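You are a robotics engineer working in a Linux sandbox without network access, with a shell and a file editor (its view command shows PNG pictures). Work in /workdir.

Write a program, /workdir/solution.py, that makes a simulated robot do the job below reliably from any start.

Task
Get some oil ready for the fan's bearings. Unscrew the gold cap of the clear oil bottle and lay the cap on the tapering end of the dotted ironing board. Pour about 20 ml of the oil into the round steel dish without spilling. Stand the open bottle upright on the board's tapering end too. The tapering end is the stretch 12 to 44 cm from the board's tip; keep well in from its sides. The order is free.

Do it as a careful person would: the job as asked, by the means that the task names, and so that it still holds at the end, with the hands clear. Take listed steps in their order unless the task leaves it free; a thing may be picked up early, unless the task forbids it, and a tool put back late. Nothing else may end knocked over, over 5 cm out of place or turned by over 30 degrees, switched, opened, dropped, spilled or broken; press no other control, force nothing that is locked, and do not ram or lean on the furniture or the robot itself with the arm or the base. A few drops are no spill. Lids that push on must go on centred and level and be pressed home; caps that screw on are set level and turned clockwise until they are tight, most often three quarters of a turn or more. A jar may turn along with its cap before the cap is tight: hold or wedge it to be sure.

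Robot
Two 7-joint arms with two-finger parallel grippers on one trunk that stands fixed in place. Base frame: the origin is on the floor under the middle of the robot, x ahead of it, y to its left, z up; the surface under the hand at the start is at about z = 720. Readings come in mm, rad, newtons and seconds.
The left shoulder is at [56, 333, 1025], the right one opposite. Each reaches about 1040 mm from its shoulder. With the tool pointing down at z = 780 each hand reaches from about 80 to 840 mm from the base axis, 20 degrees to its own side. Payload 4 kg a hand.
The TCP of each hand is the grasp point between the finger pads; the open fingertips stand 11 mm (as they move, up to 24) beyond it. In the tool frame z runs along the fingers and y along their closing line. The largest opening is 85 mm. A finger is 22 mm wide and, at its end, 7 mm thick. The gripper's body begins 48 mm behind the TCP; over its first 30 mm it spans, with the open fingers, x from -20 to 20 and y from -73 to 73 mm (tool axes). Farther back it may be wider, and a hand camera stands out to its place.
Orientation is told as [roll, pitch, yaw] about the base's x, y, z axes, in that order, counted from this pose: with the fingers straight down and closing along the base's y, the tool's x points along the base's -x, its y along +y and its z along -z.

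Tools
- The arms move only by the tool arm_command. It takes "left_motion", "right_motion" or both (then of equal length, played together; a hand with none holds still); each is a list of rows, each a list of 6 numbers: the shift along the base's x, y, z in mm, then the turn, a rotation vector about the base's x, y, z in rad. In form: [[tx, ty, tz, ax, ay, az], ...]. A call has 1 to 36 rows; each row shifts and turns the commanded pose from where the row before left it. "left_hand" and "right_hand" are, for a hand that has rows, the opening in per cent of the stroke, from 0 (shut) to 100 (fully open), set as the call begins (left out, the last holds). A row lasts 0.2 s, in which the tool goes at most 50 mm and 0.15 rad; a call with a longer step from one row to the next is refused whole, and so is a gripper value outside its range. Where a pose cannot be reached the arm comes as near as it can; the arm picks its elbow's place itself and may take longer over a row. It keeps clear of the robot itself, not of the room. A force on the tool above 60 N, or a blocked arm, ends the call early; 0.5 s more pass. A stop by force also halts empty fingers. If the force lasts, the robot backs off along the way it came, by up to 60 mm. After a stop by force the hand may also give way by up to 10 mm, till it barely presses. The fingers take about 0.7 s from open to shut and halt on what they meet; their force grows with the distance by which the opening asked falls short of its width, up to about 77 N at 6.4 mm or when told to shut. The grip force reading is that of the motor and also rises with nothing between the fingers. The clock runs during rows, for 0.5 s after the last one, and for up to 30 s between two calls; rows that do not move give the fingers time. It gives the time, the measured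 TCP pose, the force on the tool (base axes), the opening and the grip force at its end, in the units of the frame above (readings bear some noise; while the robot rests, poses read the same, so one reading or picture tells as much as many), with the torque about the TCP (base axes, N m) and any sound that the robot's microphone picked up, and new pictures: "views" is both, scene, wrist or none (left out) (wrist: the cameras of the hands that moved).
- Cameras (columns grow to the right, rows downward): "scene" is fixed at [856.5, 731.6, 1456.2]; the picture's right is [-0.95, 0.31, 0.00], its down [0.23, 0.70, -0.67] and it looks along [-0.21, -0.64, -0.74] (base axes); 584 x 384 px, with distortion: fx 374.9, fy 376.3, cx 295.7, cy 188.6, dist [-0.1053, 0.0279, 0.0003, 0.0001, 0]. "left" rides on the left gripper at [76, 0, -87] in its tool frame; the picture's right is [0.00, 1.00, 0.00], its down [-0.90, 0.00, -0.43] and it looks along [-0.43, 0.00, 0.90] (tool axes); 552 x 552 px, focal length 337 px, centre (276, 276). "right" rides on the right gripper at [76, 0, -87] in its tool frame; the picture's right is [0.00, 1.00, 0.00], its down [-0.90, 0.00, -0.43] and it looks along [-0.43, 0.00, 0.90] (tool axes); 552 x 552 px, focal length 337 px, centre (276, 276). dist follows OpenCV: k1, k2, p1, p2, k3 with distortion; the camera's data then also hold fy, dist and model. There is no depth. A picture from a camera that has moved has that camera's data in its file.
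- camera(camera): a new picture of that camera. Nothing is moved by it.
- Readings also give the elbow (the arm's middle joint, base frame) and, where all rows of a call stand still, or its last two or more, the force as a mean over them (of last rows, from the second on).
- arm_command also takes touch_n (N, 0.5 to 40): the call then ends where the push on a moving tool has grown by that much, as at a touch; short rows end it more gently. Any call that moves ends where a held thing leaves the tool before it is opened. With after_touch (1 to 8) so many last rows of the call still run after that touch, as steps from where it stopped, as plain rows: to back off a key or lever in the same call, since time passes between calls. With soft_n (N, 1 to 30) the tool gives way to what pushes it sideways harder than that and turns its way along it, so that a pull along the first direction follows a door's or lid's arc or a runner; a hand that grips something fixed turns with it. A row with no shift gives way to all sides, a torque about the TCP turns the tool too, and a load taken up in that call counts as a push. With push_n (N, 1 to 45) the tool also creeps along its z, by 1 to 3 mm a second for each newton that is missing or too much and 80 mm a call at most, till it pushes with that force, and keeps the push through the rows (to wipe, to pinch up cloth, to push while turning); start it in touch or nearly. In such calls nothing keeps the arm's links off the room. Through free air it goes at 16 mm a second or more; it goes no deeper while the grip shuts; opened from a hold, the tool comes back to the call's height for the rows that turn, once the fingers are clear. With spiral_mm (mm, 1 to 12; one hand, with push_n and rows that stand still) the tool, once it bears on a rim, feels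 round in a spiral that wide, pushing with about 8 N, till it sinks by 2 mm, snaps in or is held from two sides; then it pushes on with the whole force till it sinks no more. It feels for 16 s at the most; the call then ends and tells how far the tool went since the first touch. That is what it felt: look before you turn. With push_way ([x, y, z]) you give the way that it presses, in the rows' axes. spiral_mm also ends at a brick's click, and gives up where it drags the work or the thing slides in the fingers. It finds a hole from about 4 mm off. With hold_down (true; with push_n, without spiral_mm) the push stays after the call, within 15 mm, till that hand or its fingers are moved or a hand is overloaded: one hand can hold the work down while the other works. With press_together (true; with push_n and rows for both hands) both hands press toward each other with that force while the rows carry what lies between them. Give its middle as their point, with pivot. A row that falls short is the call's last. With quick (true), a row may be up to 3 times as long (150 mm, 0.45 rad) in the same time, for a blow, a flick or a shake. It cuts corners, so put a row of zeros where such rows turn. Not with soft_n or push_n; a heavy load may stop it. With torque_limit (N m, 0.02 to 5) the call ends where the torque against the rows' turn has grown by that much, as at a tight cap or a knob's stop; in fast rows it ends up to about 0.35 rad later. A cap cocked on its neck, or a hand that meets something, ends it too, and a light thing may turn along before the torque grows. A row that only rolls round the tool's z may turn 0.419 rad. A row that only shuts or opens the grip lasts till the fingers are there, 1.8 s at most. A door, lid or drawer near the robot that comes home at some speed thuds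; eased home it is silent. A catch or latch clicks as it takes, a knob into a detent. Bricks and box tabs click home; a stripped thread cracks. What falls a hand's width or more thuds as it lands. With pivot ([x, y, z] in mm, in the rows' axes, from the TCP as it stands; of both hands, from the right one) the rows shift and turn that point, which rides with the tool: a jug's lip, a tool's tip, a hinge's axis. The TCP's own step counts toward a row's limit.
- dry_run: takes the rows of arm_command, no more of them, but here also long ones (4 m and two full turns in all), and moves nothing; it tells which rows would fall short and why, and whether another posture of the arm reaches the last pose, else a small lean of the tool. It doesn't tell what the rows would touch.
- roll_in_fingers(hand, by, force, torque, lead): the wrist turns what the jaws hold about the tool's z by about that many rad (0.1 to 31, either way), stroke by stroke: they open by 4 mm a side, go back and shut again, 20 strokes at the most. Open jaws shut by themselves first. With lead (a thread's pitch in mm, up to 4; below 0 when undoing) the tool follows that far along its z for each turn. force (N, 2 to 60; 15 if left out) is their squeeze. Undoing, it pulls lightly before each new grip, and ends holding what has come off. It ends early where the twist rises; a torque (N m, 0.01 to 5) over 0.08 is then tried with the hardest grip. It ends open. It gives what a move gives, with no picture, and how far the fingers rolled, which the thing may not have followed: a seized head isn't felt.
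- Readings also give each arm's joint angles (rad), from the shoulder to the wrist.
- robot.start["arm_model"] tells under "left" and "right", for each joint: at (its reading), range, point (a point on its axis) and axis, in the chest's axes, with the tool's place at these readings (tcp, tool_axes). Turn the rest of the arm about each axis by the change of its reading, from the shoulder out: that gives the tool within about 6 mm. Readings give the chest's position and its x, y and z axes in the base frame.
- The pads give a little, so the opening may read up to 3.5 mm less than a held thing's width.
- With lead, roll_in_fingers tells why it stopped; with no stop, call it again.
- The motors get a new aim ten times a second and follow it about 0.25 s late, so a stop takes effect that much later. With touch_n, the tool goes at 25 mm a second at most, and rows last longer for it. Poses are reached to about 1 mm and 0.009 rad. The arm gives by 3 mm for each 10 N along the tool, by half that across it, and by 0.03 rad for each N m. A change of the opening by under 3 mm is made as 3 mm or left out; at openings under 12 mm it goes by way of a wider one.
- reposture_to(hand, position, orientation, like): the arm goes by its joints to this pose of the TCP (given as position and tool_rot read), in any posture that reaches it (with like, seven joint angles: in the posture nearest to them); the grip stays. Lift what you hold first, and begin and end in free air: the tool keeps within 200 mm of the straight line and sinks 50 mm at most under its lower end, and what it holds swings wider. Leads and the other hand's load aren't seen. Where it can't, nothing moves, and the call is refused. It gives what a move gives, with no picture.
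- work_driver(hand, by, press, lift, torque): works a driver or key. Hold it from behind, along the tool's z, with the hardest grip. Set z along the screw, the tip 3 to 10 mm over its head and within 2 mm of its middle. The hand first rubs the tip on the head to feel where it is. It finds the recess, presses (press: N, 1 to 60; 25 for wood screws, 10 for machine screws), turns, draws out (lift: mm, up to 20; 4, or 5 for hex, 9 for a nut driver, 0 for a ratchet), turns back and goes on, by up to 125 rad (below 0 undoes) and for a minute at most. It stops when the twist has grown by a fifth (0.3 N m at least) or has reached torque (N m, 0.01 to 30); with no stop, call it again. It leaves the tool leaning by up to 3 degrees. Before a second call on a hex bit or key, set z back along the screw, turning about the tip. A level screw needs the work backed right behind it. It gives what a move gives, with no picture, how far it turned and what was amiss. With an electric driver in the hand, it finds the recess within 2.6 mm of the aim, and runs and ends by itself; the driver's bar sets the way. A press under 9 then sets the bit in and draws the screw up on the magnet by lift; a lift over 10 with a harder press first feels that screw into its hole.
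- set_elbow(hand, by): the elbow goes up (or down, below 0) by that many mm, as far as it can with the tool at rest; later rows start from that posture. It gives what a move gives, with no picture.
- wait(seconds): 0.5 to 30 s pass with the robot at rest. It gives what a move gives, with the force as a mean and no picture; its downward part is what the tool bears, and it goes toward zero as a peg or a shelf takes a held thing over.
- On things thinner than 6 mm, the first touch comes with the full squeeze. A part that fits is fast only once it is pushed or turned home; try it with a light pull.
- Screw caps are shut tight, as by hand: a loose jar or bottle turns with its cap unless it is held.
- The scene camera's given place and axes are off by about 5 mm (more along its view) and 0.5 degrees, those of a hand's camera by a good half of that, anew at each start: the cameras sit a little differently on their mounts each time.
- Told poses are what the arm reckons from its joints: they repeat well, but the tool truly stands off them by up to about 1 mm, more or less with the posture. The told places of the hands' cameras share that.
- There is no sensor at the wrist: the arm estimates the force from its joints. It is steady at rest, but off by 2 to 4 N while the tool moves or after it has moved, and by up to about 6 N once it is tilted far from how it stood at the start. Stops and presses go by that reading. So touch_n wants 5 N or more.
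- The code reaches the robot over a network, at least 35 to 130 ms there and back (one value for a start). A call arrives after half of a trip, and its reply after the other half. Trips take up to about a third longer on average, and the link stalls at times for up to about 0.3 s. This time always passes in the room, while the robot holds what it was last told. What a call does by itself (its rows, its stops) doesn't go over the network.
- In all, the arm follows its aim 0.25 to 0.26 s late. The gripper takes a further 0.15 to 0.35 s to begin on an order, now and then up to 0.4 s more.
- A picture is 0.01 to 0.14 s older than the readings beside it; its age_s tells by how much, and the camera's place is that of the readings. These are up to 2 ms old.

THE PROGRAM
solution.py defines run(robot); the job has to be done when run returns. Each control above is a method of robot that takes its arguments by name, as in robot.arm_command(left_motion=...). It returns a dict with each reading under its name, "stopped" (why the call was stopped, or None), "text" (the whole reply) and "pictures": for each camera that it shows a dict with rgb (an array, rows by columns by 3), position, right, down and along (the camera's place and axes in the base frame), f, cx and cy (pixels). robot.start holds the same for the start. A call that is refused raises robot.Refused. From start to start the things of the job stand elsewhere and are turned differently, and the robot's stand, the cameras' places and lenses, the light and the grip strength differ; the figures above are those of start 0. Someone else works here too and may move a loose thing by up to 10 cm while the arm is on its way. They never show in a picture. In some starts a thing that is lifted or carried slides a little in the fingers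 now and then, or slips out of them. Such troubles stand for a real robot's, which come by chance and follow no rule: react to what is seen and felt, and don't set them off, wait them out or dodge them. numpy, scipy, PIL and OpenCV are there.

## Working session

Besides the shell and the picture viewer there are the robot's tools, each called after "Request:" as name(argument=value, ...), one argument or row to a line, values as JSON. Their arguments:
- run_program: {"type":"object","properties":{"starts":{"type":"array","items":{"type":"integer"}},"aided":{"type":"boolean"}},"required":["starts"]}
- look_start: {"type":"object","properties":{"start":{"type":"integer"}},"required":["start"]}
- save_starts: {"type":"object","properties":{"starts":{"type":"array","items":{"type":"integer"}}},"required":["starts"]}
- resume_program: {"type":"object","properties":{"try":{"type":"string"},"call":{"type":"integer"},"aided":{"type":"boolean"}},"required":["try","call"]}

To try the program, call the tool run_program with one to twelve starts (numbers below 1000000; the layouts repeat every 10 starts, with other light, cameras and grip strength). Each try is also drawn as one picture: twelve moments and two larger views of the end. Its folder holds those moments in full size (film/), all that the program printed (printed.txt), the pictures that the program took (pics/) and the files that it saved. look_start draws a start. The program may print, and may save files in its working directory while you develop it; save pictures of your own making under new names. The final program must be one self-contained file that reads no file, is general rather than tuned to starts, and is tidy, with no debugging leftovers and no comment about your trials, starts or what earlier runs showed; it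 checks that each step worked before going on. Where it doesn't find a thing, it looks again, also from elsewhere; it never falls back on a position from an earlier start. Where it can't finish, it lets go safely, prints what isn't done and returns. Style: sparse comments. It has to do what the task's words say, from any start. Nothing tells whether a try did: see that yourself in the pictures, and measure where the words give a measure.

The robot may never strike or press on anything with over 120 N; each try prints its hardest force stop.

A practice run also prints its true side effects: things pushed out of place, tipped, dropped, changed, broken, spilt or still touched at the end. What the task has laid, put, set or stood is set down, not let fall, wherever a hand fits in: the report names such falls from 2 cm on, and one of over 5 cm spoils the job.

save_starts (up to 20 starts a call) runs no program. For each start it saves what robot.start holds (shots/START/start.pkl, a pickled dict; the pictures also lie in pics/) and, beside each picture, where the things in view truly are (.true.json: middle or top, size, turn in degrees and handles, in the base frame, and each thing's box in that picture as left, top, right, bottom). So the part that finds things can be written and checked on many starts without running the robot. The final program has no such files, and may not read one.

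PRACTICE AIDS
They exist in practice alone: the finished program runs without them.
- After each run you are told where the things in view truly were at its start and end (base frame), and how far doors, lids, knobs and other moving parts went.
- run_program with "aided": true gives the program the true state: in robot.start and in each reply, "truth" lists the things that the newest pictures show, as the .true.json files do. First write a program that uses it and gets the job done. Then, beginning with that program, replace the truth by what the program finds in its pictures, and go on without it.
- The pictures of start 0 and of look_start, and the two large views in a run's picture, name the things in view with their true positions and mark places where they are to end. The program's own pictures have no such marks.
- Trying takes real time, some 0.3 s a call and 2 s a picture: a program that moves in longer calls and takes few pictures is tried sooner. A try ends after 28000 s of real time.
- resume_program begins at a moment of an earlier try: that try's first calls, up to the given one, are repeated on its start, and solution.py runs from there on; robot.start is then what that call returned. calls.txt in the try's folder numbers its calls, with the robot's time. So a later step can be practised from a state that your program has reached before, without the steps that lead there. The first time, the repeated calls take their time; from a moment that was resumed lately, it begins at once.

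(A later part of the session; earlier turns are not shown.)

Request:
run_program(
  starts=[23,20,22,24,25,26,27,28],
  aided=true,
)

```text
start 23: the program ran to its end; ended at 295 s after 160 calls; force stops 0; side effects: none; picture: runs/013_start23/film.png
truly, at the start (base frame, mm): oil bottle middle [682.0, 112.0, 786.0], turned 139.0 degrees; ironing board nose top [845.0, 240.0, 720.0], turned -90.0 degrees; steel parts dish middle [932.0, 220.0, 733.0], turned 115.0 degrees; fan motor middle [303.0, 491.0, 1073.0], turned to -0.0 degrees (shut -42.0, open 42.0); swing knob middle [353.0, 528.0, 1118.0], slid to 0.0 (shut 0.0, open 9.0); motor cover middle [247.0, 449.0, 1106.0], turned -53.0 degrees; tilt neck middle [271.0, 467.0, 996.0], turned to 25.0 degrees (shut 0.0, open 25.0); motor shaft middle [225.0, 432.0, 1119.0], turned to -0.0 degrees (shut 0.0, open 360.0); speed dial middle [313.0, 436.0, 861.0], turned to 0.0 degrees (shut 0.0, open 135.0); fan column middle [283.0, 475.0, 772.0], slid to -0.0 (shut -100.0, open 150.0); fan cord middle [357.0, 492.0, 749.0]; oil bottle cap middle [682.0, 112.0, 844.0], turned 140.0 degrees; fan plug middle [308.0, 563.0, 761.0], turned -160.0 degrees
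truly, at the end (base frame, mm): oil bottle middle [859.0, 311.0, 786.0], turned 133.0 degrees; ironing board nose top [845.0, 240.0, 720.0], turned -90.0 degrees; steel parts dish middle [932.0, 220.0, 733.0], turned 115.0 degrees; cross-head screwdriver middle [782.0, 271.0, 733.0], turned 76.0 degrees; oil bottle cap middle [805.0, 119.0, 732.0], turned 4.0 degrees; cover screw middle [847.0, 83.0, 723.0], turned -80.0 degrees; cover screw middle [853.0, 72.0, 723.0], turned -73.0 degrees; grease tin lid middle [790.0, 45.0, 737.0], turned -90.0 degrees; grease tin middle [790.0, 45.0, 730.0], turned -90.0 degrees; cover screw middle [856.0, 61.0, 723.0], turned -65.0 degrees; small oil cup middle [520.0, -500.0, 734.0], turned -90.0 degrees; fan propeller middle [889.0, -361.0, 756.0], turned -40.0 degrees; pink rag middle [769.0, -24.0, 722.0], its own corners [[694.0, -35.0, 720.0], [745.0, -92.0, 721.0], [835.0, -10.0, 720.0], [801.0, 41.0, 720.0]], 100% lying open; front guard middle [888.0, -345.0, 756.0], turned -90.0 degrees; rim ring middle [885.0, -340.0, 727.0], turned -90.0 degrees
truly, parts that move: fan motor turns from -42 (shut) to 42 (open) degrees: -0 at the start, -0 to -0 on the way, -0 at the end; swing knob slides from 0 (shut) to 9 (open) mm: 0 at the start, 0 to 0 on the way, 0 at the end; tilt neck turns from 0 (shut) to 25 (open) degrees: 25 at the start, 25 to 25 on the way, 25 at the end; motor shaft turns from 0 (shut) to 360 (open) degrees: -0 at the start, -0 to -0 on the way, -0 at the end; speed dial turns from 0 (shut) to 135 (open) degrees: 0 at the start, 0 to 0 on the way, 0 at the end; fan column slides from -100 (shut) to 150 (open) mm: -0 at the start, -0 to -0 on the way, -0 at the end; rim ring clip turns from 0 (shut)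 to 80 (open) degrees: 80 at the start, 80 to 80 on the way, 80 at the end; door bolt slides from 0 (shut) to 34 (open) mm: 0 at the start, 0 to 0 on the way, 0 at the end
 53.7 SLID [-1.8 -0.4 -1.3] 0.1 sw-1.1
221.7 poured [95.6 95. ] 14.0 sw-1.2
252.2 SLID [-2.7 -0.3 -4.2] -1.9 sw-1.2
266.0 SLID [-1.3  0.2 -2.3] -1.2 sw-1.2
288.8 poured [96.9 97.1] 20.3 sw-1.2

start 20: the program ran to its end; ended at 278 s after 148 calls; force stops 0; side effects: none; picture: runs/013_start20/film.png
truly, at the start (base frame, mm): oil bottle middle [932.0, 9.0, 786.0], turned 148.0 degrees; ironing board nose top [845.0, 290.0, 720.0], turned -90.0 degrees; steel parts dish middle [908.0, 239.0, 733.0], turned -128.0 degrees; fan motor middle [303.0, 541.0, 1073.0], turned to -0.0 degrees (shut -42.0, open 42.0); tilt neck middle [271.0, 517.0, 996.0], turned to 25.0 degrees (shut 0.0, open 25.0); speed dial middle [313.0, 486.0, 861.0], turned to 0.0 degrees (shut 0.0, open 135.0); pink rag middle [769.0, 26.0, 722.0], its own corners [[694.0, 15.0, 720.0], [745.0, -42.0, 721.0], [835.0, 40.0, 720.0], [801.0, 91.0, 720.0]], 100% lying open; rim ring clip middle [644.0, -416.0, 727.0], turned to 80.0 degrees (shut 0.0, open 80.0); small oil cup middle [520.0, -450.0, 734.0], turned -90.0 degrees; fan cord middle [357.0, 542.0, 749.0]; grease tin lid middle [790.0, 95.0, 737.0], turned -90.0 degrees; fan column middle [284.0, 525.0, 772.0], slid to -0.0 (shut -100.0, open 150.0); grease tin middle [790.0, 95.0, 730.0], turned -90.0 degrees; cross-head screwdriver middle [782.0, 321.0, 733.0], turned 76.0 degrees
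truly, at the end (base frame, mm): oil bottle middle [861.0, 357.0, 786.0], turned 168.0 degrees; ironing board nose top [845.0, 290.0, 720.0], turned -90.0 degrees; steel parts dish middle [908.0, 239.0, 733.0], turned -128.0 degrees; cross-head screwdriver middle [782.0, 321.0, 733.0], turned 76.0 degrees; oil bottle cap middle [818.0, 178.0, 732.0], turned 36.0 degrees; cover screw middle [847.0, 133.0, 723.0], turned -80.0 degrees; cover screw middle [853.0, 122.0, 723.0], turned -73.0 degrees; grease tin lid middle [790.0, 95.0, 737.0], turned -90.0 degrees; grease tin middle [790.0, 95.0, 730.0], turned -90.0 degrees; cover screw middle [856.0, 111.0, 723.0], turned -65.0 degrees; small oil cup middle [520.0, -450.0, 734.0], turned -90.0 degrees; fan propeller middle [889.0, -311.0, 756.0], turned -40.0 degrees; front guard middle [888.0, -295.0, 756.0], turned -90.0 degrees; rim ring middle [885.0, -290.0, 727.0], turned -90.0 degrees; pink rag middle [769.0, 26.0, 722.0], its own corners [[694.0, 15.0, 720.0], [745.0, -42.0, 721.0], [835.0, 40.0, 720.0], [801.0, 91.0, 720.0]], 100% lying open; grease brush middle [484.0, -550.0, 724.0], turned -90.0 degrees
truly, parts that move: fan motor turns from -42 (shut) to 42 (open) degrees: -0 at the start, -0 to -0 on the way, -0 at the end; tilt neck turns from 0 (shut) to 25 (open) degrees: 25 at the start, 25 to 25 on the way, 25 at the end; speed dial turns from 0 (shut) to 135 (open) degrees: 0 at the start, 0 to 0 on the way, 0 at the end; rim ring clip turns from 0 (shut) to 80 (open) degrees: 80 at the start, 80 to 80 on the way, 80 at the end; fan column slides from -100 (shut) to 150 (open) mm: -0 at the start, -0 to -0 on the way, -0 at the end; door bolt slides from 0 (shut) to 34 (open) mm: 0 at the start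, 0 to 0 on the way, 0 at the end
132.6 SLID [-0.4 -0.1  1. ] -0.0 sw-0.9
225.8 poured [95.  94.9] 14.3 sw-0.9
264.2 SLID [-0.5 -0.3  1.2] -0.5 sw-0.9
271.8 poured [96.3 96.1] 19.2 sw-0.9

start 22: the program ran to its end; ended at 335 s after 198 calls; force stops 0; side effects: none; picture: runs/013_start22/film.png
truly, at the start (base frame, mm): oil bottle middle [1003.0, 49.0, 786.0], turned 160.0 degrees; ironing board nose top [845.0, 240.0, 720.0], turned -90.0 degrees; steel parts dish middle [919.0, 191.0, 733.0], turned -22.0 degrees; swing knob middle [353.0, 528.0, 1118.0], slid to 0.0 (shut 0.0, open 9.0); fan motor middle [303.0, 491.0, 1073.0], turned to -0.0 degrees (shut -42.0, open 42.0); motor cover middle [247.0, 449.0, 1106.0], turned -53.0 degrees; tilt neck middle [271.0, 467.0, 996.0], turned to 25.0 degrees (shut 0.0, open 25.0); motor shaft middle [225.0, 432.0, 1119.0], turned to -0.0 degrees (shut 0.0, open 360.0); speed dial middle [313.0, 436.0, 861.0], turned to 0.0 degrees (shut 0.0, open 135.0); fan cord middle [357.0, 492.0, 749.0]; fan column middle [283.0, 475.0, 772.0], slid to -0.0 (shut -100.0, open 150.0); fan plug middle [308.0, 563.0, 761.0], turned -160.0 degrees
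truly, at the end (base frame, mm): oil bottle middle [857.0, 304.0, 786.0], turned 164.0 degrees; ironing board nose top [845.0, 240.0, 720.0], turned -90.0 degrees; steel parts dish middle [919.0, 191.0, 733.0], turned -22.0 degrees; cross-head screwdriver middle [782.0, 271.0, 733.0], turned 76.0 degrees; oil bottle cap middle [807.0, 122.0, 732.0], turned 43.0 degrees; cover screw middle [847.0, 83.0, 723.0], turned -80.0 degrees; grease tin lid middle [790.0, 45.0, 737.0], turned -90.0 degrees; cover screw middle [853.0, 72.0, 723.0], turned -73.0 degrees; grease tin middle [790.0, 45.0, 730.0], turned -90.0 degrees; cover screw middle [856.0, 61.0, 723.0], turned -65.0 degrees; fan propeller middle [889.0, -361.0, 756.0], turned -40.0 degrees; pink rag middle [769.0, -24.0, 722.0], its own corners [[694.0, -35.0, 720.0], [745.0, -92.0, 721.0], [835.0, -10.0, 720.0], [801.0, 41.0, 720.0]], 100% lying open; front guard middle [888.0, -345.0, 756.0], turned -90.0 degrees; rim ring middle [885.0, -340.0, 727.0], turned -90.0 degrees
truly, parts that move: swing knob slides from 0 (shut) to 9 (open) mm: 0 at the start, 0 to 0 on the way, 0 at the end; fan motor turns from -42 (shut) to 42 (open) degrees: -0 at the start, -0 to -0 on the way, -0 at the end; tilt neck turns from 0 (shut) to 25 (open) degrees: 25 at the start, 25 to 25 on the way, 25 at the end; motor shaft turns from 0 (shut) to 360 (open) degrees: -0 at the start, -0 to -0 on the way, -0 at the end; speed dial turns from 0 (shut) to 135 (open) degrees: 0 at the start, 0 to 0 on the way, 0 at the end; fan column slides from -100 (shut) to 150 (open) mm: -0 at the start, -0 to -0 on the way, -0 at the end; rim ring clip turns from 0 (shut) to 80 (open) degrees: 80 at the start, 80 to 80 on the way, 80 at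 the end; door bolt slides from 0 (shut) to 34 (open) mm: 0 at the start, 0 to 0 on the way, 0 at the end
 42.7 approach 80 [1010.    47.8  839.2] sw-1.0
129.8 SLID [ 0.7  0.6 -0.9] 0.0 sw-0.9
149.8 SLID [-1.   0.   1.3] -0.1 sw-0.9
158.3 SLID [ 0.8 -0.1 -1.7] -0.3 sw-0.9
204.2 SLID [-1.  -0.3  0.6] 0.0 sw-0.9
221.2 SLID [-0.5 -0.2 -2.6] -0.8 sw-0.8
274.1 poured [95.4 95.1] 15.8 sw-0.9
278.3 UNSEEN  sw-0.8
305.0 SLID [-0.8 -0.3 -0.7] -0.1 sw-0.9
328.3 poured [96.3 96.2] 19.9 sw-0.9

start 24: the program ran to its end; ended at 190 s after 114 calls; force stops 0; side effects: oil bottle is still touched; picture: runs/013_start24/film.png
truly, at the start (base frame, mm): oil bottle middle [777.0, 168.0, 786.0], turned -129.0 degrees; ironing board nose top [845.0, 290.0, 720.0], turned -90.0 degrees; steel parts dish middle [900.0, 355.0, 733.0], turned 76.0 degrees; swing knob middle [353.0, 578.0, 1118.0], slid to 0.0 (shut 0.0, open 9.0); fan motor middle [303.0, 541.0, 1073.0], turned to -0.0 degrees (shut -42.0, open 42.0); motor cover middle [247.0, 499.0, 1106.0], turned -53.0 degrees; speed dial middle [313.0, 486.0, 861.0], turned to 0.0 degrees (shut 0.0, open 135.0); fan cord middle [357.0, 542.0, 749.0]; fan column middle [284.0, 525.0, 772.0], slid to -0.0 (shut -100.0, open 150.0)
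truly, at the end (base frame, mm): oil bottle middle [837.0, 359.0, 808.0], turned -98.0 degrees; ironing board nose top [845.0, 290.0, 720.0], turned -90.0 degrees; steel parts dish middle [900.0, 355.0, 733.0], turned 76.0 degrees; cross-head screwdriver middle [782.0, 321.0, 733.0], turned 76.0 degrees; oil bottle cap middle [815.0, 179.0, 732.0], turned 116.0 degrees; cover screw middle [847.0, 133.0, 723.0], turned -80.0 degrees; cover screw middle [853.0, 122.0, 723.0], turned -73.0 degrees; cover screw middle [856.0, 111.0, 723.0], turned -65.0 degrees; grease tin lid middle [790.0, 95.0, 737.0], turned -90.0 degrees; grease tin middle [790.0, 95.0, 730.0], turned -90.0 degrees; small oil cup middle [520.0, -450.0, 734.0], turned -90.0 degrees; pink rag middle [769.0, 26.0, 722.0], its own corners [[694.0, 15.0, 720.0], [745.0, -42.0, 721.0], [835.0, 40.0, 720.0], [801.0, 91.0, 720.0]], 100% lying open; fan propeller middle [889.0, -311.0, 756.0], turned -40.0 degrees; front guard middle [888.0, -295.0, 756.0], turned -90.0 degrees; rim ring middle [885.0, -290.0, 727.0], turned -90.0 degrees; grease brush middle [484.0, -550.0, 724.0], turned -90.0 degrees
truly, parts that move: swing knob slides from 0 (shut) to 9 (open) mm: 0 at the start, 0 to 0 on the way, 0 at the end; fan motor turns from -42 (shut) to 42 (open) degrees: -0 at the start, -0 to -0 on the way, -0 at the end; speed dial turns from 0 (shut) to 135 (open) degrees: 0 at the start, 0 to 0 on the way, 0 at the end; fan column slides from -100 (shut) to 150 (open) mm: -0 at the start, -0 to -0 on the way, -0 at the end; rim ring clip turns from 0 (shut) to 80 (open) degrees: 80 at the start, 80 to 80 on the way, 80 at the end
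 62.3 SLID [-0.1 -0.1 -1.4] 0.9 sw-0.9
123.7 SLID [-1.1 -0.2  0.4] -0.3 sw-0.9
142.2 SLID [-5.   0.1 -3.5] -2.3 sw-0.9
184.1 SLID [-6.1  0.1 -5.4] -3.6 sw-0.9
Stopped: the bottle did not meet the board. Not done: pour the oil, stand the bottle.

start 25: the program ran to its end; ended at 260 s after 131 calls; force stops 0; side effects: none; picture: runs/013_start25/film.png
truly, at the start (base frame, mm): oil bottle middle [1001.0, 44.0, 786.0], turned -96.0 degrees; ironing board nose top [845.0, 240.0, 720.0], turned -90.0 degrees; steel parts dish middle [909.0, 286.0, 733.0], turned -18.0 degrees; speed dial middle [313.0, 436.0, 861.0], turned to 0.0 degrees (shut 0.0, open 135.0); pink rag middle [769.0, -24.0, 722.0], its own corners [[694.0, -35.0, 720.0], [745.0, -92.0, 721.0], [835.0, -10.0, 720.0], [801.0, 41.0, 720.0]], 100% lying open; grease tin lid middle [790.0, 45.0, 737.0], turned -90.0 degrees; grease tin middle [790.0, 45.0, 730.0], turned -90.0 degrees; fan cord middle [357.0, 492.0, 749.0]; fan column middle [284.0, 475.0, 772.0], slid to -0.0 (shut -100.0, open 150.0); cross-head screwdriver middle [782.0, 271.0, 733.0], turned 76.0 degrees
truly, at the end (base frame, mm): oil bottle middle [869.0, 179.0, 786.0], turned -87.0 degrees; ironing board nose top [845.0, 240.0, 720.0], turned -90.0 degrees; steel parts dish middle [909.0, 286.0, 733.0], turned -18.0 degrees; cross-head screwdriver middle [782.0, 271.0, 733.0], turned 76.0 degrees; oil bottle cap middle [809.0, 117.0, 732.0], turned 149.0 degrees; grease tin lid middle [790.0, 45.0, 737.0], turned -90.0 degrees; cover screw middle [847.0, 83.0, 723.0], turned -80.0 degrees; grease tin middle [790.0, 45.0, 730.0], turned -90.0 degrees; cover screw middle [853.0, 72.0, 723.0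], turned -73.0 degrees; cover screw middle [856.0, 61.0, 723.0], turned -65.0 degrees; pink rag middle [769.0, -24.0, 722.0], its own corners [[694.0, -35.0, 720.0], [745.0, -92.0, 721.0], [835.0, -10.0, 720.0], [801.0, 41.0, 720.0]], 100% lying open; small oil cup middle [520.0, -500.0, 734.0], turned -90.0 degrees; fan propeller middle [889.0, -361.0, 756.0], turned -40.0 degrees; front guard middle [888.0, -345.0, 756.0], turned -90.0 degrees; rim ring middle [885.0, -340.0, 727.0], turned -90.0 degrees
truly, parts that move: speed dial turns from 0 (shut) to 135 (open) degrees: 0 at the start, 0 to 0 on the way, 0 at the end; fan column slides from -100 (shut) to 150 (open) mm: -0 at the start, -0 to -0 on the way, -0 at the end; rim ring clip turns from 0 (shut) to 80 (open) degrees: 80 at the start, 80 to 80 on the way, 80 at the end; door bolt slides from 0 (shut) to 34 (open) mm: 0 at the start, 0 to 0 on the way, 0 at the end
214.2 poured [95.2 95.2] 16.1 sw-0.9
253.8 poured [96.1 96.1] 19.8 sw-0.9

start 26: the program ran to its end; ended at 303 s after 149 calls; force stops 0; side effects: none; picture: runs/013_start26/film.png
truly, at the start (base frame, mm): oil bottle middle [873.0, 1.0, 786.0], turned -17.0 degrees; ironing board nose top [845.0, 240.0, 720.0], turned -90.0 degrees; steel parts dish middle [935.0, 146.0, 733.0], turned 113.0 degrees; speed dial middle [313.0, 436.0, 861.0], turned to 0.0 degrees (shut 0.0, open 135.0); fan motor middle [303.0, 491.0, 1073.0], turned to -0.0 degrees (shut -42.0, open 42.0); swing knob middle [353.0, 528.0, 1118.0], slid to 0.0 (shut 0.0, open 9.0); cross-head screwdriver middle [782.0, 271.0, 733.0], turned 76.0 degrees; fan cord middle [357.0, 492.0, 749.0]; fan column middle [284.0, 475.0, 772.0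], slid to -0.0 (shut -100.0, open 150.0); grease tin lid middle [790.0, 45.0, 737.0], turned -90.0 degrees; small oil cup middle [520.0, -500.0, 734.0], turned -90.0 degrees; rim ring clip middle [644.0, -466.0, 727.0], turned to 80.0 degrees (shut 0.0, open 80.0); grease tin middle [790.0, 45.0, 730.0], turned -90.0 degrees; pink rag middle [769.0, -24.0, 722.0], its own corners [[694.0, -35.0, 720.0], [745.0, -92.0, 721.0], [835.0, -10.0, 720.0], [801.0, 41.0, 720.0]], 100% lying open
truly, at the end (base frame, mm): oil bottle middle [858.0, 247.0, 786.0], turned 0.0 degrees; ironing board nose top [845.0, 240.0, 720.0], turned -90.0 degrees; steel parts dish middle [935.0, 146.0, 733.0], turned 113.0 degrees; cross-head screwdriver middle [782.0, 271.0, 733.0], turned 76.0 degrees; oil bottle cap middle [805.0, 122.0, 732.0], turned -127.0 degrees; cover screw middle [847.0, 83.0, 723.0], turned -80.0 degrees; grease tin lid middle [790.0, 45.0, 737.0], turned -90.0 degrees; cover screw middle [853.0, 72.0, 723.0], turned -73.0 degrees; grease tin middle [790.0, 45.0, 730.0], turned -90.0 degrees; cover screw middle [856.0, 61.0, 723.0], turned -65.0 degrees; rim ring clip middle [644.0, -466.0, 727.0], turned to 80.0 degrees (shut 0.0, open 80.0); pink rag middle [769.0, -24.0, 722.0], its own corners [[694.0, -35.0, 720.0], [745.0, -92.0, 721.0], [835.0, -10.0, 720.0], [801.0, 41.0, 720.0]], 100% lying open; small oil cup middle [520.0, -500.0, 734.0], turned -90.0 degrees; fan propeller middle [889.0, -361.0, 756.0], turned -40.0 degrees; front guard middle [888.0, -345.0, 756.0], turned -90.0 degrees; rim ring middle [885.0, -340.0, 727.0], turned -90.0 degrees
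truly, parts that move: speed dial turns from 0 (shut) to 135 (open) degrees: 0 at the start, 0 to 0 on the way, 0 at the end; fan motor turns from -42 (shut) to 42 (open) degrees: -0 at the start, -0 to -0 on the way, -0 at the end; swing knob slides from 0 (shut) to 9 (open) mm: 0 at the start, 0 to 0 on the way, 0 at the end; fan column slides from -100 (shut) to 150 (open) mm: -0 at the start, -0 to -0 on the way, -0 at the end; rim ring clip turns from 0 (shut) to 80 (open) degrees: 80 at the start, 80 to 80 on the way, 80 at the end; door bolt slides from 0 (shut) to 34 (open) mm: 0 at the start, 0 to 0 on the way, 0 at the end
212.6 poured [95.1 95.4] 15.9 sw-0.9
253.7 poured [96.  95.6] 15.9 sw-0.9
295.9 poured [96.9 97.2] 21.2 sw-0.9

start 27: the program ran to its end; ended at 91 s after 59 calls; force stops 0; side effects: oil bottle is still touched; picture: runs/013_start27/film.png
truly, at the start (base frame, mm): oil bottle middle [723.0, 127.0, 786.0], turned 50.0 degrees; ironing board nose top [845.0, 240.0, 720.0], turned -90.0 degrees; steel parts dish middle [914.0, 293.0, 733.0], turned 122.0 degrees; swing knob middle [353.0, 528.0, 1118.0], slid to 0.0 (shut 0.0, open 9.0); fan motor middle [303.0, 491.0, 1073.0], turned to -0.0 degrees (shut -42.0, open 42.0); tilt neck middle [271.0, 467.0, 996.0], turned to 25.0 degrees (shut 0.0, open 25.0); motor cover middle [247.0, 449.0, 1106.0], turned -53.0 degrees; speed dial middle [313.0, 436.0, 861.0], turned to 0.0 degrees (shut 0.0, open 135.0); motor shaft middle [225.0, 432.0, 1119.0], turned to -0.0 degrees (shut 0.0, open 360.0); fan cord middle [357.0, 492.0, 749.0]; fan column middle [284.0, 475.0, 772.0], slid to -0.0 (shut -100.0, open 150.0); fan plug middle [308.0, 563.0, 761.0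], turned -160.0 degrees; oil bottle cap middle [723.0, 127.0, 844.0], turned 50.0 degrees
truly, at the end (base frame, mm): oil bottle middle [686.0, -116.0, 808.0], turned 0.0 degrees; ironing board nose top [845.0, 240.0, 720.0], turned -90.0 degrees; steel parts dish middle [914.0, 293.0, 733.0], turned 122.0 degrees; oil bottle cap middle [686.0, -116.0, 866.0], turned 0.0 degrees; pink rag middle [769.0, -24.0, 722.0], its own corners [[694.0, -35.0, 720.0], [745.0, -92.0, 721.0], [835.0, -10.0, 720.0], [801.0, 41.0, 720.0]], 100% lying open; grease tin lid middle [790.0, 45.0, 737.0], turned -90.0 degrees; grease tin middle [790.0, 45.0, 730.0], turned -90.0 degrees; fan propeller middle [889.0, -361.0, 756.0], turned -40.0 degrees; rim ring middle [885.0, -340.0, 727.0], turned -90.0 degrees; front guard middle [888.0, -345.0, 756.0], turned -90.0 degrees; small oil cup middle [520.0, -500.0, 734.0], turned -90.0 degrees; rim ring clip middle [644.0, -466.0, 727.0], turned to 80.0 degrees (shut 0.0, open 80.0); cross-head screwdriver middle [782.0, 271.0, 733.0], turned 76.0 degrees; grease brush middle [484.0, -600.0, 724.0], turned -90.0 degrees; guard nut middle [570.0, -640.0, 728.0], turned -90.0 degrees
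truly, parts that move: swing knob slides from 0 (shut) to 9 (open) mm: 0 at the start, 0 to 0 on the way, 0 at the end; fan motor turns from -42 (shut) to 42 (open) degrees: -0 at the start, -0 to -0 on the way, -0 at the end; tilt neck turns from 0 (shut) to 25 (open) degrees: 25 at the start, 25 to 25 on the way, 25 at the end; speed dial turns from 0 (shut) to 135 (open) degrees: 0 at the start, 0 to 0 on the way, 0 at the end; motor shaft turns from 0 (shut) to 360 (open) degrees: -0 at the start, -0 to -0 on the way, -0 at the end; fan column slides from -100 (shut) to 150 (open) mm: -0 at the start, -0 to -0 on the way, -0 at the end; rim ring clip turns from 0 (shut) to 80 (open) degrees: 80 at the start, 80 to 80 on the way, 80 at the end
 54.7 SLID [-4.  -0.9 -3.4] 0.4 sw-1.1
 72.0 SLID [-2.6  0.  -3.2] 0.3 sw-1.1
Stopped: the bottle did not meet the board. Not done: unscrew the cap, lay the cap down, pour the oil, stand the bottle.

start 28: the program ran to its end; ended at 48 s after 25 calls; force stops 0; side effects: none; picture: runs/013_start28/film.png
truly, at the start (base frame, mm): oil bottle middle [699.0, 40.0, 786.0], turned 131.0 degrees; ironing board nose top [845.0, 190.0, 720.0], turned -90.0 degrees; steel parts dish middle [951.0, 87.0, 733.0], turned 28.0 degrees; fan motor middle [302.0, 442.0, 1073.0], turned to 2.3 degrees (shut -42.0, open 42.0); speed dial middle [313.0, 386.0, 861.0], turned to 0.0 degrees (shut 0.0, open 135.0); small oil cup middle [520.0, -550.0, 734.0], turned -90.0 degrees; rim ring clip middle [644.0, -516.0, 727.0], turned to 80.0 degrees (shut 0.0, open 80.0); fan column middle [283.0, 425.0, 772.0], slid to -0.6 (shut -100.0, open 150.0); fan cord middle [356.0, 445.0, 748.0]; fan plug middle [306.0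, 515.0, 761.0], turned -159.0 degrees; grease brush middle [484.0, -650.0, 724.0], turned -90.0 degrees; oil bottle cap middle [699.0, 40.0, 844.0], turned 131.0 degrees; guard nut middle [570.0, -690.0, 728.0], turned -90.0 degrees
truly, at the end (base frame, mm): oil bottle middle [693.0, 43.0, 800.0], turned 125.0 degrees; ironing board nose top [845.0, 190.0, 720.0], turned -90.0 degrees; steel parts dish middle [951.0, 87.0, 733.0], turned 28.0 degrees; oil bottle cap middle [682.0, 44.0, 857.0], turned 125.0 degrees; grease tin lid middle [790.0, -5.0, 737.0], turned -90.0 degrees; grease tin middle [790.0, -5.0, 730.0], turned -90.0 degrees; pink rag middle [769.0, -74.0, 722.0], its own corners [[694.0, -85.0, 720.0], [745.0, -142.0, 721.0], [835.0, -60.0, 720.0], [801.0, -9.0, 720.0]], 100% lying open; cross-head screwdriver middle [782.0, 221.0, 733.0], turned 76.0 degrees; rim ring clip middle [644.0, -516.0, 727.0], turned to 80.0 degrees (shut 0.0, open 80.0); small oil cup middle [520.0, -550.0, 734.0], turned -90.0 degrees; fan propeller middle [889.0, -411.0, 756.0], turned -40.0 degrees; grease brush middle [484.0, -650.0, 724.0], turned -90.0 degrees; front guard middle [888.0, -395.0, 756.0], turned -90.0 degrees; rim ring middle [885.0, -390.0, 727.0], turned -90.0 degrees; guard nut middle [570.0, -690.0, 728.0], turned -90.0 degrees
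truly, parts that move: fan motor turns from -42 (shut) to 42 (open) degrees: 2.3 at the start, 2.3 to 2.3 on the way, 2.3 at the end; speed dial turns from 0 (shut) to 135 (open) degrees: 0 at the start, 0 to 0 on the way, 0 at the end; rim ring clip turns from 0 (shut) to 80 (open) degrees: 80 at the start, 80 to 80 on the way, 80 at the end; fan column slides from -100 (shut) to 150 (open) mm: -0.6 at the start, -0.6 to -0.6 on the way, -0.6 at the end
 47.7 LOST  sw-1.0
Stopped: the bottle has left the hand. Not done: unscrew the cap, lay the cap down, pour the oil, stand the bottle.
```

```bash
cd /workdir; ls; wc -l src/*; cat src/a_base.py src/b_view.py src/c_board.py
```

```text
__pycache__
dev
pics
runs
shots
solution.py
src
start0
   65 src/a_base.py
  161 src/b_view.py
  124 src/c_board.py
  121 src/d_arm.py
   10 src/e_pour.py
  432 src/f_job.py
  913 total
"""Open the oil bottle, pour 20 ml into the steel dish, and leave cap and bottle on the board's tapering end.

The left hand carries and pours the bottle; the right hand unscrews and lays the cap.
Lengths are in mm, in the base frame unless a name says otherwise.
"""
import cv2
import numpy as np
from scipy import ndimage
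from scipy.optimize import brentq, least_squares
from scipy.spatial.transform import Rotation

rad = np.radians
UP = np.array([0.0, 0.0, 1.0])
TOOL_DOWN = np.diag([-1.0, 1.0, -1.0])

BOARD_Z = 720.0
DOT_PITCH, DOT_R = 30.0, 7.0
DISH_R, DISH_FOOT_R, DISH_H = 47.0, 32.0, 25.0
CAP_R, CAP_H = 12.5, 24.0
BOTTLE_R, BOTTLE_H, OIL_R = 19.3, 133.0, 18.0
CAP_AT, COLLAR_AT = 124.0, 107.3        # heights above the bottle's foot
ML_PER_MM = np.pi * OIL_R ** 2 / 1000


class Trouble(Exception):
    """A step that could not be done."""


def unit(v):
    return np.asarray(v, float) / np.linalg.norm(v)


def turn(axis, angle):
    return cv2.Rodrigues(np.asarray(axis, float) * float(angle))[0]


def rotvec(R):
    return Rotation.from_matrix(R).as_rotvec()


def heading(az):
    return np.array([np.cos(az), np.sin(az), 0.0])


def at_height(p, height):
    return np.array([p[0], p[1], BOARD_Z + height])


def aim(az, dip, roll=0.0):
    """Tool axes for fingers that point toward az, dip below level, camera on top."""
    z = heading(az) * np.cos(dip) - UP * np.sin(dip)
    x = heading(az) * np.sin(dip) + UP * np.cos(dip)
    return turn(z, roll) @ np.column_stack([x, np.cross(z, x), z])


def circle(radius, height=0.0, axis=UP, n=48):
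    a = unit(np.cross(axis, [0.0, 1.0, 0.0] if abs(axis[1]) < 0.9 else [1.0, 0.0, 0.0]))
    t = np.linspace(0, 2 * np.pi, n, endpoint=False)[:, None]
    return radius * (np.cos(t) * a + np.sin(t) * np.cross(axis, a)) + height * np.asarray(axis)


def disc(radius):
    return cv2.getStructuringElement(cv2.MORPH_ELLIPSE, (2 * int(radius) + 1,) * 2)


class View:
    """A picture of a hand camera."""
    FINGER_ROW = 315

    def __init__(self, picture):
        self.rgb = np.asarray(picture["rgb"], np.float32)[..., :3]
        self.position = np.array(picture["position"], float)
        self.axes = np.array([picture["right"], picture["down"], picture["along"]], float)
        self.f = float(picture["f"])
        self.centre = np.array([picture["cx"], picture["cy"]], float) - 0.5
        self.clear = np.zeros(self.rgb.shape[:2], np.float32)
        self.clear[2:self.FINGER_ROW, 2:-2] = 1

    def project(self, points):
        d = (points - self.position) @ self.axes.T
        return self.centre + self.f * d[..., :2] / np.maximum(d[..., 2:], 1.0)

    def ray(self, pixel):
        return np.r_[(pixel - self.centre) / self.f, 1.0] @ self.axes

    def hit(self, pixel, z):
        ray = self.ray(pixel)
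        return self.position + ray * (z - self.position[2]) / min(ray[2], -1e-3)

    def sample(self, image, points):
        uv = self.project(points).astype(np.float32)
        return cv2.remap(image, uv[..., 0], uv[..., 1], cv2.INTER_LINEAR)

    def hide(self, points):
        """Leave out what lies behind a held thing."""
        hull = cv2.convexHull(self.project(points).round().astype(np.int32))
        cv2.fillConvexPoly(self.clear, hull, 0.0)


FAN_OF_WAYS = circle(1.0, n=32)[:, :2]


def fit_outline(view, outline, shape, guess):
    """Fit shape(parameters) so that its picture just fills a convex outline; gives the misfit in mm too."""
    seen = (outline @ FAN_OF_WAYS.T).max(axis=0)

    def residual(x):
        return (view.project(shape(x)) @ FAN_OF_WAYS.T).max(axis=0) - seen
    fit = least_squares(residual, guess, loss="soft_l1", f_scale=0.7)
    depth = (shape(fit.x).mean(axis=0) - view.position) @ view.axes[2]
    return fit.x, np.sqrt(np.mean(fit.fun ** 2)) * abs(depth) / view.f


def outline_of(mask, zoom, corner):
    contours, _ = cv2.findContours(mask, cv2.RETR_EXTERNAL, cv2.CHAIN_APPROX_NONE)
    if not contours:
        return None
    hull = cv2.convexHull(max(contours, key=cv2.contourArea))[:, 0]
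    return (hull + 0.5) / zoom - 0.5 + corner


def cap_shape(centre, axis=UP):
    return centre + np.vstack([circle(CAP_R, -CAP_H / 2, axis), circle(CAP_R, CAP_H / 2 - 1, axis),
                               circle(CAP_R - 1, CAP_H / 2, axis)])


def cap_outlines(view):
    """Outline of each compact gold patch, and where a cap of that size would be."""
    hue, sat, value = cv2.split(cv2.cvtColor(view.rgb / 255, cv2.COLOR_RGB2HSV))
    yellow = view.rgb[..., :2].min(axis=2) - view.rgb[..., 2]
    tinted = (hue > 27) & (hue < 66) & (value > 0.15)
    for least, shaded in ((0.36, 0.68), (0.36, 0.5), (0.46, 0.58)):
        labels, _ = ndimage.label(tinted & (sat > least))
        for i, (rows, cols) in enumerate(ndimage.find_objects(labels), 1):
            window = np.s_[max(rows.start - 8, 0):rows.stop + 8, max(cols.start - 8, 0):cols.stop + 8]
            core = labels[window] == i
            if core.sum() < 50 or core.size > 50000 or np.percentile(sat[window][core], 85) < 0.42:
                continue
            strength = yellow[window] / np.median(yellow[window][core])
            gold = np.maximum(strength / 0.55, np.minimum(sat[window] / shaded, strength / 0.18))
            gold *= cv2.dilate(core.astype(np.uint8), disc(3)) * cv2.dilate(tinted[window].astype(np.uint8), disc(1))
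            mask = (cv2.resize(gold, None, fx=3, fy=3, interpolation=cv2.INTER_LINEAR) > 1).astype(np.uint8)
            mask = cv2.morphologyEx(mask, cv2.MORPH_OPEN, disc(min(0.08 * np.sqrt(mask.sum()), 20)))
            outline = outline_of(mask, 3, np.array([window[1].start, window[0].start]))
            if outline is None or outline.min() < 1 or outline.max() > len(view.rgb) - 2:
                continue
            area = cv2.contourArea(outline.astype(np.float32))
            if area > 60 and mask.sum() / 9 > 0.8 * area:
                depth = view.f * np.sqrt(2.2 * CAP_R * CAP_H / area)
                yield outline, view.position + depth * view.ray((outline.min(axis=0) + outline.max(axis=0)) / 2)


def find_cap(view, height, accept):
    """Middle of an upright cap that stands about so high over the board, at a place that accept allows."""
    best = None
    for outline, guess in cap_outlines(view):
        distance = np.linalg.norm(guess - view.position)
        if abs(guess[2] - BOARD_Z - height) > 30 + 0.35 * distance:
            continue
        centre, misfit = fit_outline(view, outline, cap_shape, guess)
        distance = np.linalg.norm(centre - view.position)
        if misfit > 0.35 + distance / 500 or abs(centre[2] - BOARD_Z - height) > 10 + 0.07 * distance:
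            continue
        if distance > 200:
            centre = view.hit(view.project(centre), BOARD_Z + height)
        if accept(centre) and (best is None or misfit < best[0]):
            best = misfit, centre
    return None if best is None else best[1]


def find_held_cap(view, expected, axis, lean_axis):
    """Middle and axis of the cap on the held bottle, which may lean about lean_axis."""
    fits = [fit_outline(view, outline, lambda x: cap_shape(x[:3], turn(lean_axis, x[3] / 50) @ axis), np.r_[guess, 0.0])
            for outline, guess in cap_outlines(view) if np.linalg.norm(guess - expected) < 70]
    x, misfit = min(fits, key=lambda fit: fit[1], default=(None, np.inf))
    return (x[:3], turn(lean_axis, x[3] / 50) @ axis) if misfit < 0.35 else None


def collar_shape(centre, axis):
    return centre + np.vstack([circle(12.7, 0.0, axis), circle(10.7, 2.2, axis)])


def find_collar(view, expected, axis, lean_axis):
    """Middle and axis of the gold ring on the open bottle's shoulder, which may lean about lean_axis."""
    depth = (expected - view.position) @ view.axes[2]
    scale = view.f / depth
    u, v = view.project(expected).round().astype(int)
    left, top = max(u - int(22 * scale), 0), max(v - int(36 * scale), 0)
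    rgb = view.rgb[top:v + int(36 * scale), left:u + int(22 * scale)]
    if min(rgb.shape[:2]) < 20:
        return None
    yellow = cv2.morphologyEx(rgb[..., :2].min(axis=2) - rgb[..., 2], cv2.MORPH_TOPHAT, disc(3.2 * scale))
    yellow *= rgb[..., 0] > 1.06 * rgb[..., 1]
    fine = cv2.resize(yellow, None, fx=3, fy=3, interpolation=cv2.INTER_LINEAR)
    strong = np.percentile(yellow, 98)
    for share in (0.5, 0.4, 0.62, 0.3):
        outline = outline_of((fine > share * strong).astype(np.uint8), 3, np.array([left, top]))
        if outline is None:
            continue
        guess = view.position + depth * view.ray((outline.min(axis=0) + outline.max(axis=0)) / 2)
        x, misfit = fit_outline(view, outline, lambda x: collar_shape(x[:3], turn(lean_axis, x[3] / 50) @ axis),
                                np.r_[guess, 0.0])
        if misfit < 0.1 + 0.5 / scale and np.linalg.norm(x[:3] - expected) < 40:
            return x[:3], turn(lean_axis, x[3] / 50) @ axis
    return None


def read_level(view, foot, axis, white):
    """Height of the oil over the bottle's foot, from the colour step along the far edge of its surface.

    Also gives how clearly that step stands out from any other.
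    """
    ahead = np.cross(UP, unit(view.axes[0] * [1, 1, 0]))
    heights = np.arange(-2.0, 75.0, 0.25)
    angles = rad(np.arange(-60, 61, 3))[:, None]
    arc = (OIL_R + 0.6) * (np.cos(angles) * ahead + np.sin(angles) * np.cross(UP, ahead))
    rgb = view.sample(view.rgb / white.astype(np.float32), foot + heights[:, None, None] * axis + arc)
    green = (rgb @ np.array([-0.7, 1.08, -0.3])) / np.median(rgb)
    step = -ndimage.gaussian_filter1d(green, 5, axis=0, order=1, mode="nearest") * 12.5
    score = np.clip(step, -0.02, 0.07).mean(axis=1) + np.median(step, axis=1)
    top = np.argmax(score)
    peak = np.abs(heights - heights[top]) < 3.5
    weight = np.clip(score - 0.6 * score[top], 0, None) * peak
    return heights @ weight / (weight.sum() + 1e-9), score[top] - max(score[~peak].max(), 0.0)


class Board:
    """A map of the dotted board, one cell to a millimetre."""
    XS, YS = np.arange(450.0, 1250.0), np.arange(-450.0, 800.0)
    CELLS = np.dstack([*np.meshgrid(XS, YS, indexing="ij"), np.full((len(XS), len(YS)), BOARD_Z)])

    def __init__(self, views):
        seen = [self.read(view) for view in views]
        self.free = np.any([free for free, _, _ in seen], axis=0)
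        dots = np.vstack([dots for _, dots, _ in seen])
        if len(dots) < 60:
            raise Trouble("the dotted board was not found")
        self.white = np.median(np.vstack([colours for _, _, colours in seen]), axis=0)
        inside = np.zeros(self.free.shape, np.uint8)
        cv2.fillConvexPoly(inside, cv2.convexHull(dots[:, ::-1].round().astype(np.int32)), 1)
        self.margin = self.room(cv2.dilate(inside, disc(DOT_PITCH / 3)))
        widest = np.argwhere(self.margin > 0.95 * self.margin.max()).mean(axis=0)
        far = np.linalg.norm(dots - widest, axis=1)
        end = dots[far > far.max() - DOT_PITCH].mean(axis=0)
        self.axis = np.r_[unit(widest - end), 0.0]
        self.tip = self.CELLS[0, 0] + np.r_[end, 0.0] - self.axis * DOT_PITCH
        offsets = self.CELLS - self.tip
        self.along, self.across = offsets @ self.axis, offsets @ np.cross(UP, self.axis)
        self.across -= self.across[(self.margin > 0) & (self.along > 120) & (self.along < 440)].mean()

    @classmethod
    def read(cls, view):
        """Bare cloth is dark, with whole white dots at close steps; all else counts as taken."""
        rgb = view.sample(view.rgb, cls.CELLS)
        clear = view.sample(view.clear, cls.CELLS) > 0.99
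        grey = cv2.GaussianBlur(rgb.mean(axis=2), (0, 0), 0.8)
        ground = cv2.morphologyEx(grey, cv2.MORPH_OPEN, disc(DOT_R + 5))
        bright = clear & (grey > 1.75 * ground + 12)
        count, labels, stats, centres = cv2.connectedComponentsWithStats(bright.astype(np.uint8))
        w, h, area = stats[:, 2:].T
        round_ = (area > 100) & (area < 290) & (np.maximum(w, h) < 23) & (np.minimum(w, h) > 10) & (area > 0.66 * w * h)
        dots = centres[round_][:, ::-1]
        spots = np.zeros(grey.shape, np.uint8)
        spots[tuple(dots.round().astype(int).T)] = 1
        patches, _ = ndimage.label(cv2.dilate(spots, disc(0.6 * DOT_PITCH)))
        patch = patches[tuple(dots.round().astype(int).T)]
        dots = dots[np.bincount(patch)[patch] >= 12] if len(dots) else dots
        if len(dots) < 12:
            return np.zeros(grey.shape, bool), np.empty((0, 2)), np.empty((0, 3))
        cells = tuple(dots.round().astype(int).T)
        spots[:] = 0
        spots[cells] = 1
        to_dot = cls.room(1 - spots)
        between = (to_dot > DOT_R + 4) & (to_dot < 0.6 * DOT_PITCH) & clear
        smooth = cv2.GaussianBlur(rgb, (0, 0), 1.5)
        cloth = np.median(smooth[between], axis=0)
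        shade = smooth.sum(axis=2) / cloth.sum()
        tint = np.abs(smooth - shade[..., None] * cloth).max(axis=2)
        odd = (to_dot > DOT_R + 5) & ((shade > 1.75) | (tint > 0.16 * cloth.mean()))
        odd |= bright & (to_dot > DOT_R + 4)
        odd = cv2.dilate(odd.astype(np.uint8), disc(3)) > 0
        return clear & (to_dot < 0.77 * DOT_PITCH) & ~odd, dots, rgb[cells]

    def update(self, view):
        self.free = np.where(view.sample(view.clear, self.CELLS) > 0.99, self.read(view)[0], self.free)

    @staticmethod
    def room(mask):
        return cv2.distanceTransform(mask.astype(np.uint8), cv2.DIST_L2, cv2.DIST_MASK_PRECISE)

    def at(self, layer, p):
        cell = np.clip(np.round(p[:2] - self.CELLS[0, 0, :2]).astype(int), 0, np.array(layer.shape) - 1)
        return layer[cell[0], cell[1]]

    def holds(self, p):
        return self.at(self.margin, p) > 0

    def distance(self, p):
        return np.linalg.norm(self.CELLS[..., :2] - p[:2], axis=2)

    def depth_in_end(self):
        """How far each cell lies inside the middle strip of the tapering end."""
        return np.minimum.reduce([self.along - 120, 440 - self.along, 85 - np.abs(self.across), self.margin - 35])

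    def best(self, merit):
        cell = np.unravel_index(np.argmax(merit), merit.shape)
        return self.CELLS[cell].copy(), merit[cell]


def find_dish(view, board, near=None, reach=130.0):
    """Middle of the dish and a score up to 1: pale and colourless within the rim, with an edge all round."""
    rgb = cv2.GaussianBlur(view.rgb / board.white.astype(np.float32), (0, 0), 0.8)
    grey = rgb.mean(axis=2)
    sparse = board.CELLS[::8, ::8]
    on_cloth = (board.margin[::8, ::8] > 10) & (view.sample(view.clear, sparse) > 0.99)
    if on_cloth.sum() < 20:
        return near, 0.0
    cloth = np.percentile(view.sample(grey, sparse)[on_cloth], 20)
    steel = np.clip((grey / cloth - 1.3) / 0.45, 0, 1) * (np.abs(rgb[..., 0] - rgb[..., 1]) < 0.16 * grey)
    layers = np.dstack([steel * view.clear, grey / cloth * view.clear, view.clear]).astype(np.float32)
    colours = np.dstack([rgb, view.clear])
    ways = circle(1.0)
    within = np.vstack([circle(DISH_R - 4, DISH_H, n=36), circle(28, DISH_H, n=24), circle(12, DISH_H, n=8)])

    def scores(centres, gap):
        filled, shine, seen = view.sample(layers, centres[:, None] + within).mean(axis=1).T
        foot = centres[:, None] + ways * DISH_FOOT_R
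        foot += (view.position - foot) * DISH_H / (view.position[2] - BOARD_Z)
        edge = np.maximum(((foot - centres[:, None]) * ways).sum(axis=2), DISH_R)
        rim = centres[:, None] + UP * DISH_H
        inner = view.sample(colours, rim + (DISH_R - gap) * ways)
        outer = view.sample(colours, rim + (edge[..., None] + gap) * ways)
        both = (inner[..., 3] > 0.99) & (outer[..., 3] > 0.99)
        contrast = np.abs(inner - outer)[..., :3].max(axis=2) / (inner[..., :3].mean(axis=2) + 0.01)
        framed = (np.minimum(contrast / 0.3, 1) * both).sum(axis=1) / (both.sum(axis=1) + 2)
        seen += 1e-3
        return (both.mean(axis=1) > 0.28) * (filled / seen) ** 2 * framed * np.clip(shine / seen - 1.3, 0, 1)

    places = (board.margin[::4, ::4] > 22) & (board.along[::4, ::4] < 650)
    if near is not None:
        places &= board.distance(near)[::4, ::4] < reach
    centres = board.CELLS[::4, ::4][places]
    if not len(centres):
        return near, 0.0
    rough = scores(centres, 4.0)
    centres = centres[np.argmax(rough)] + np.mgrid[-5:6, -5:6, 0:1].reshape(3, -1).T
    fine = scores(centres, 2.5)
    return centres[fine > fine.max() - 0.01].mean(axis=0), max(fine.max(), rough.max())
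```

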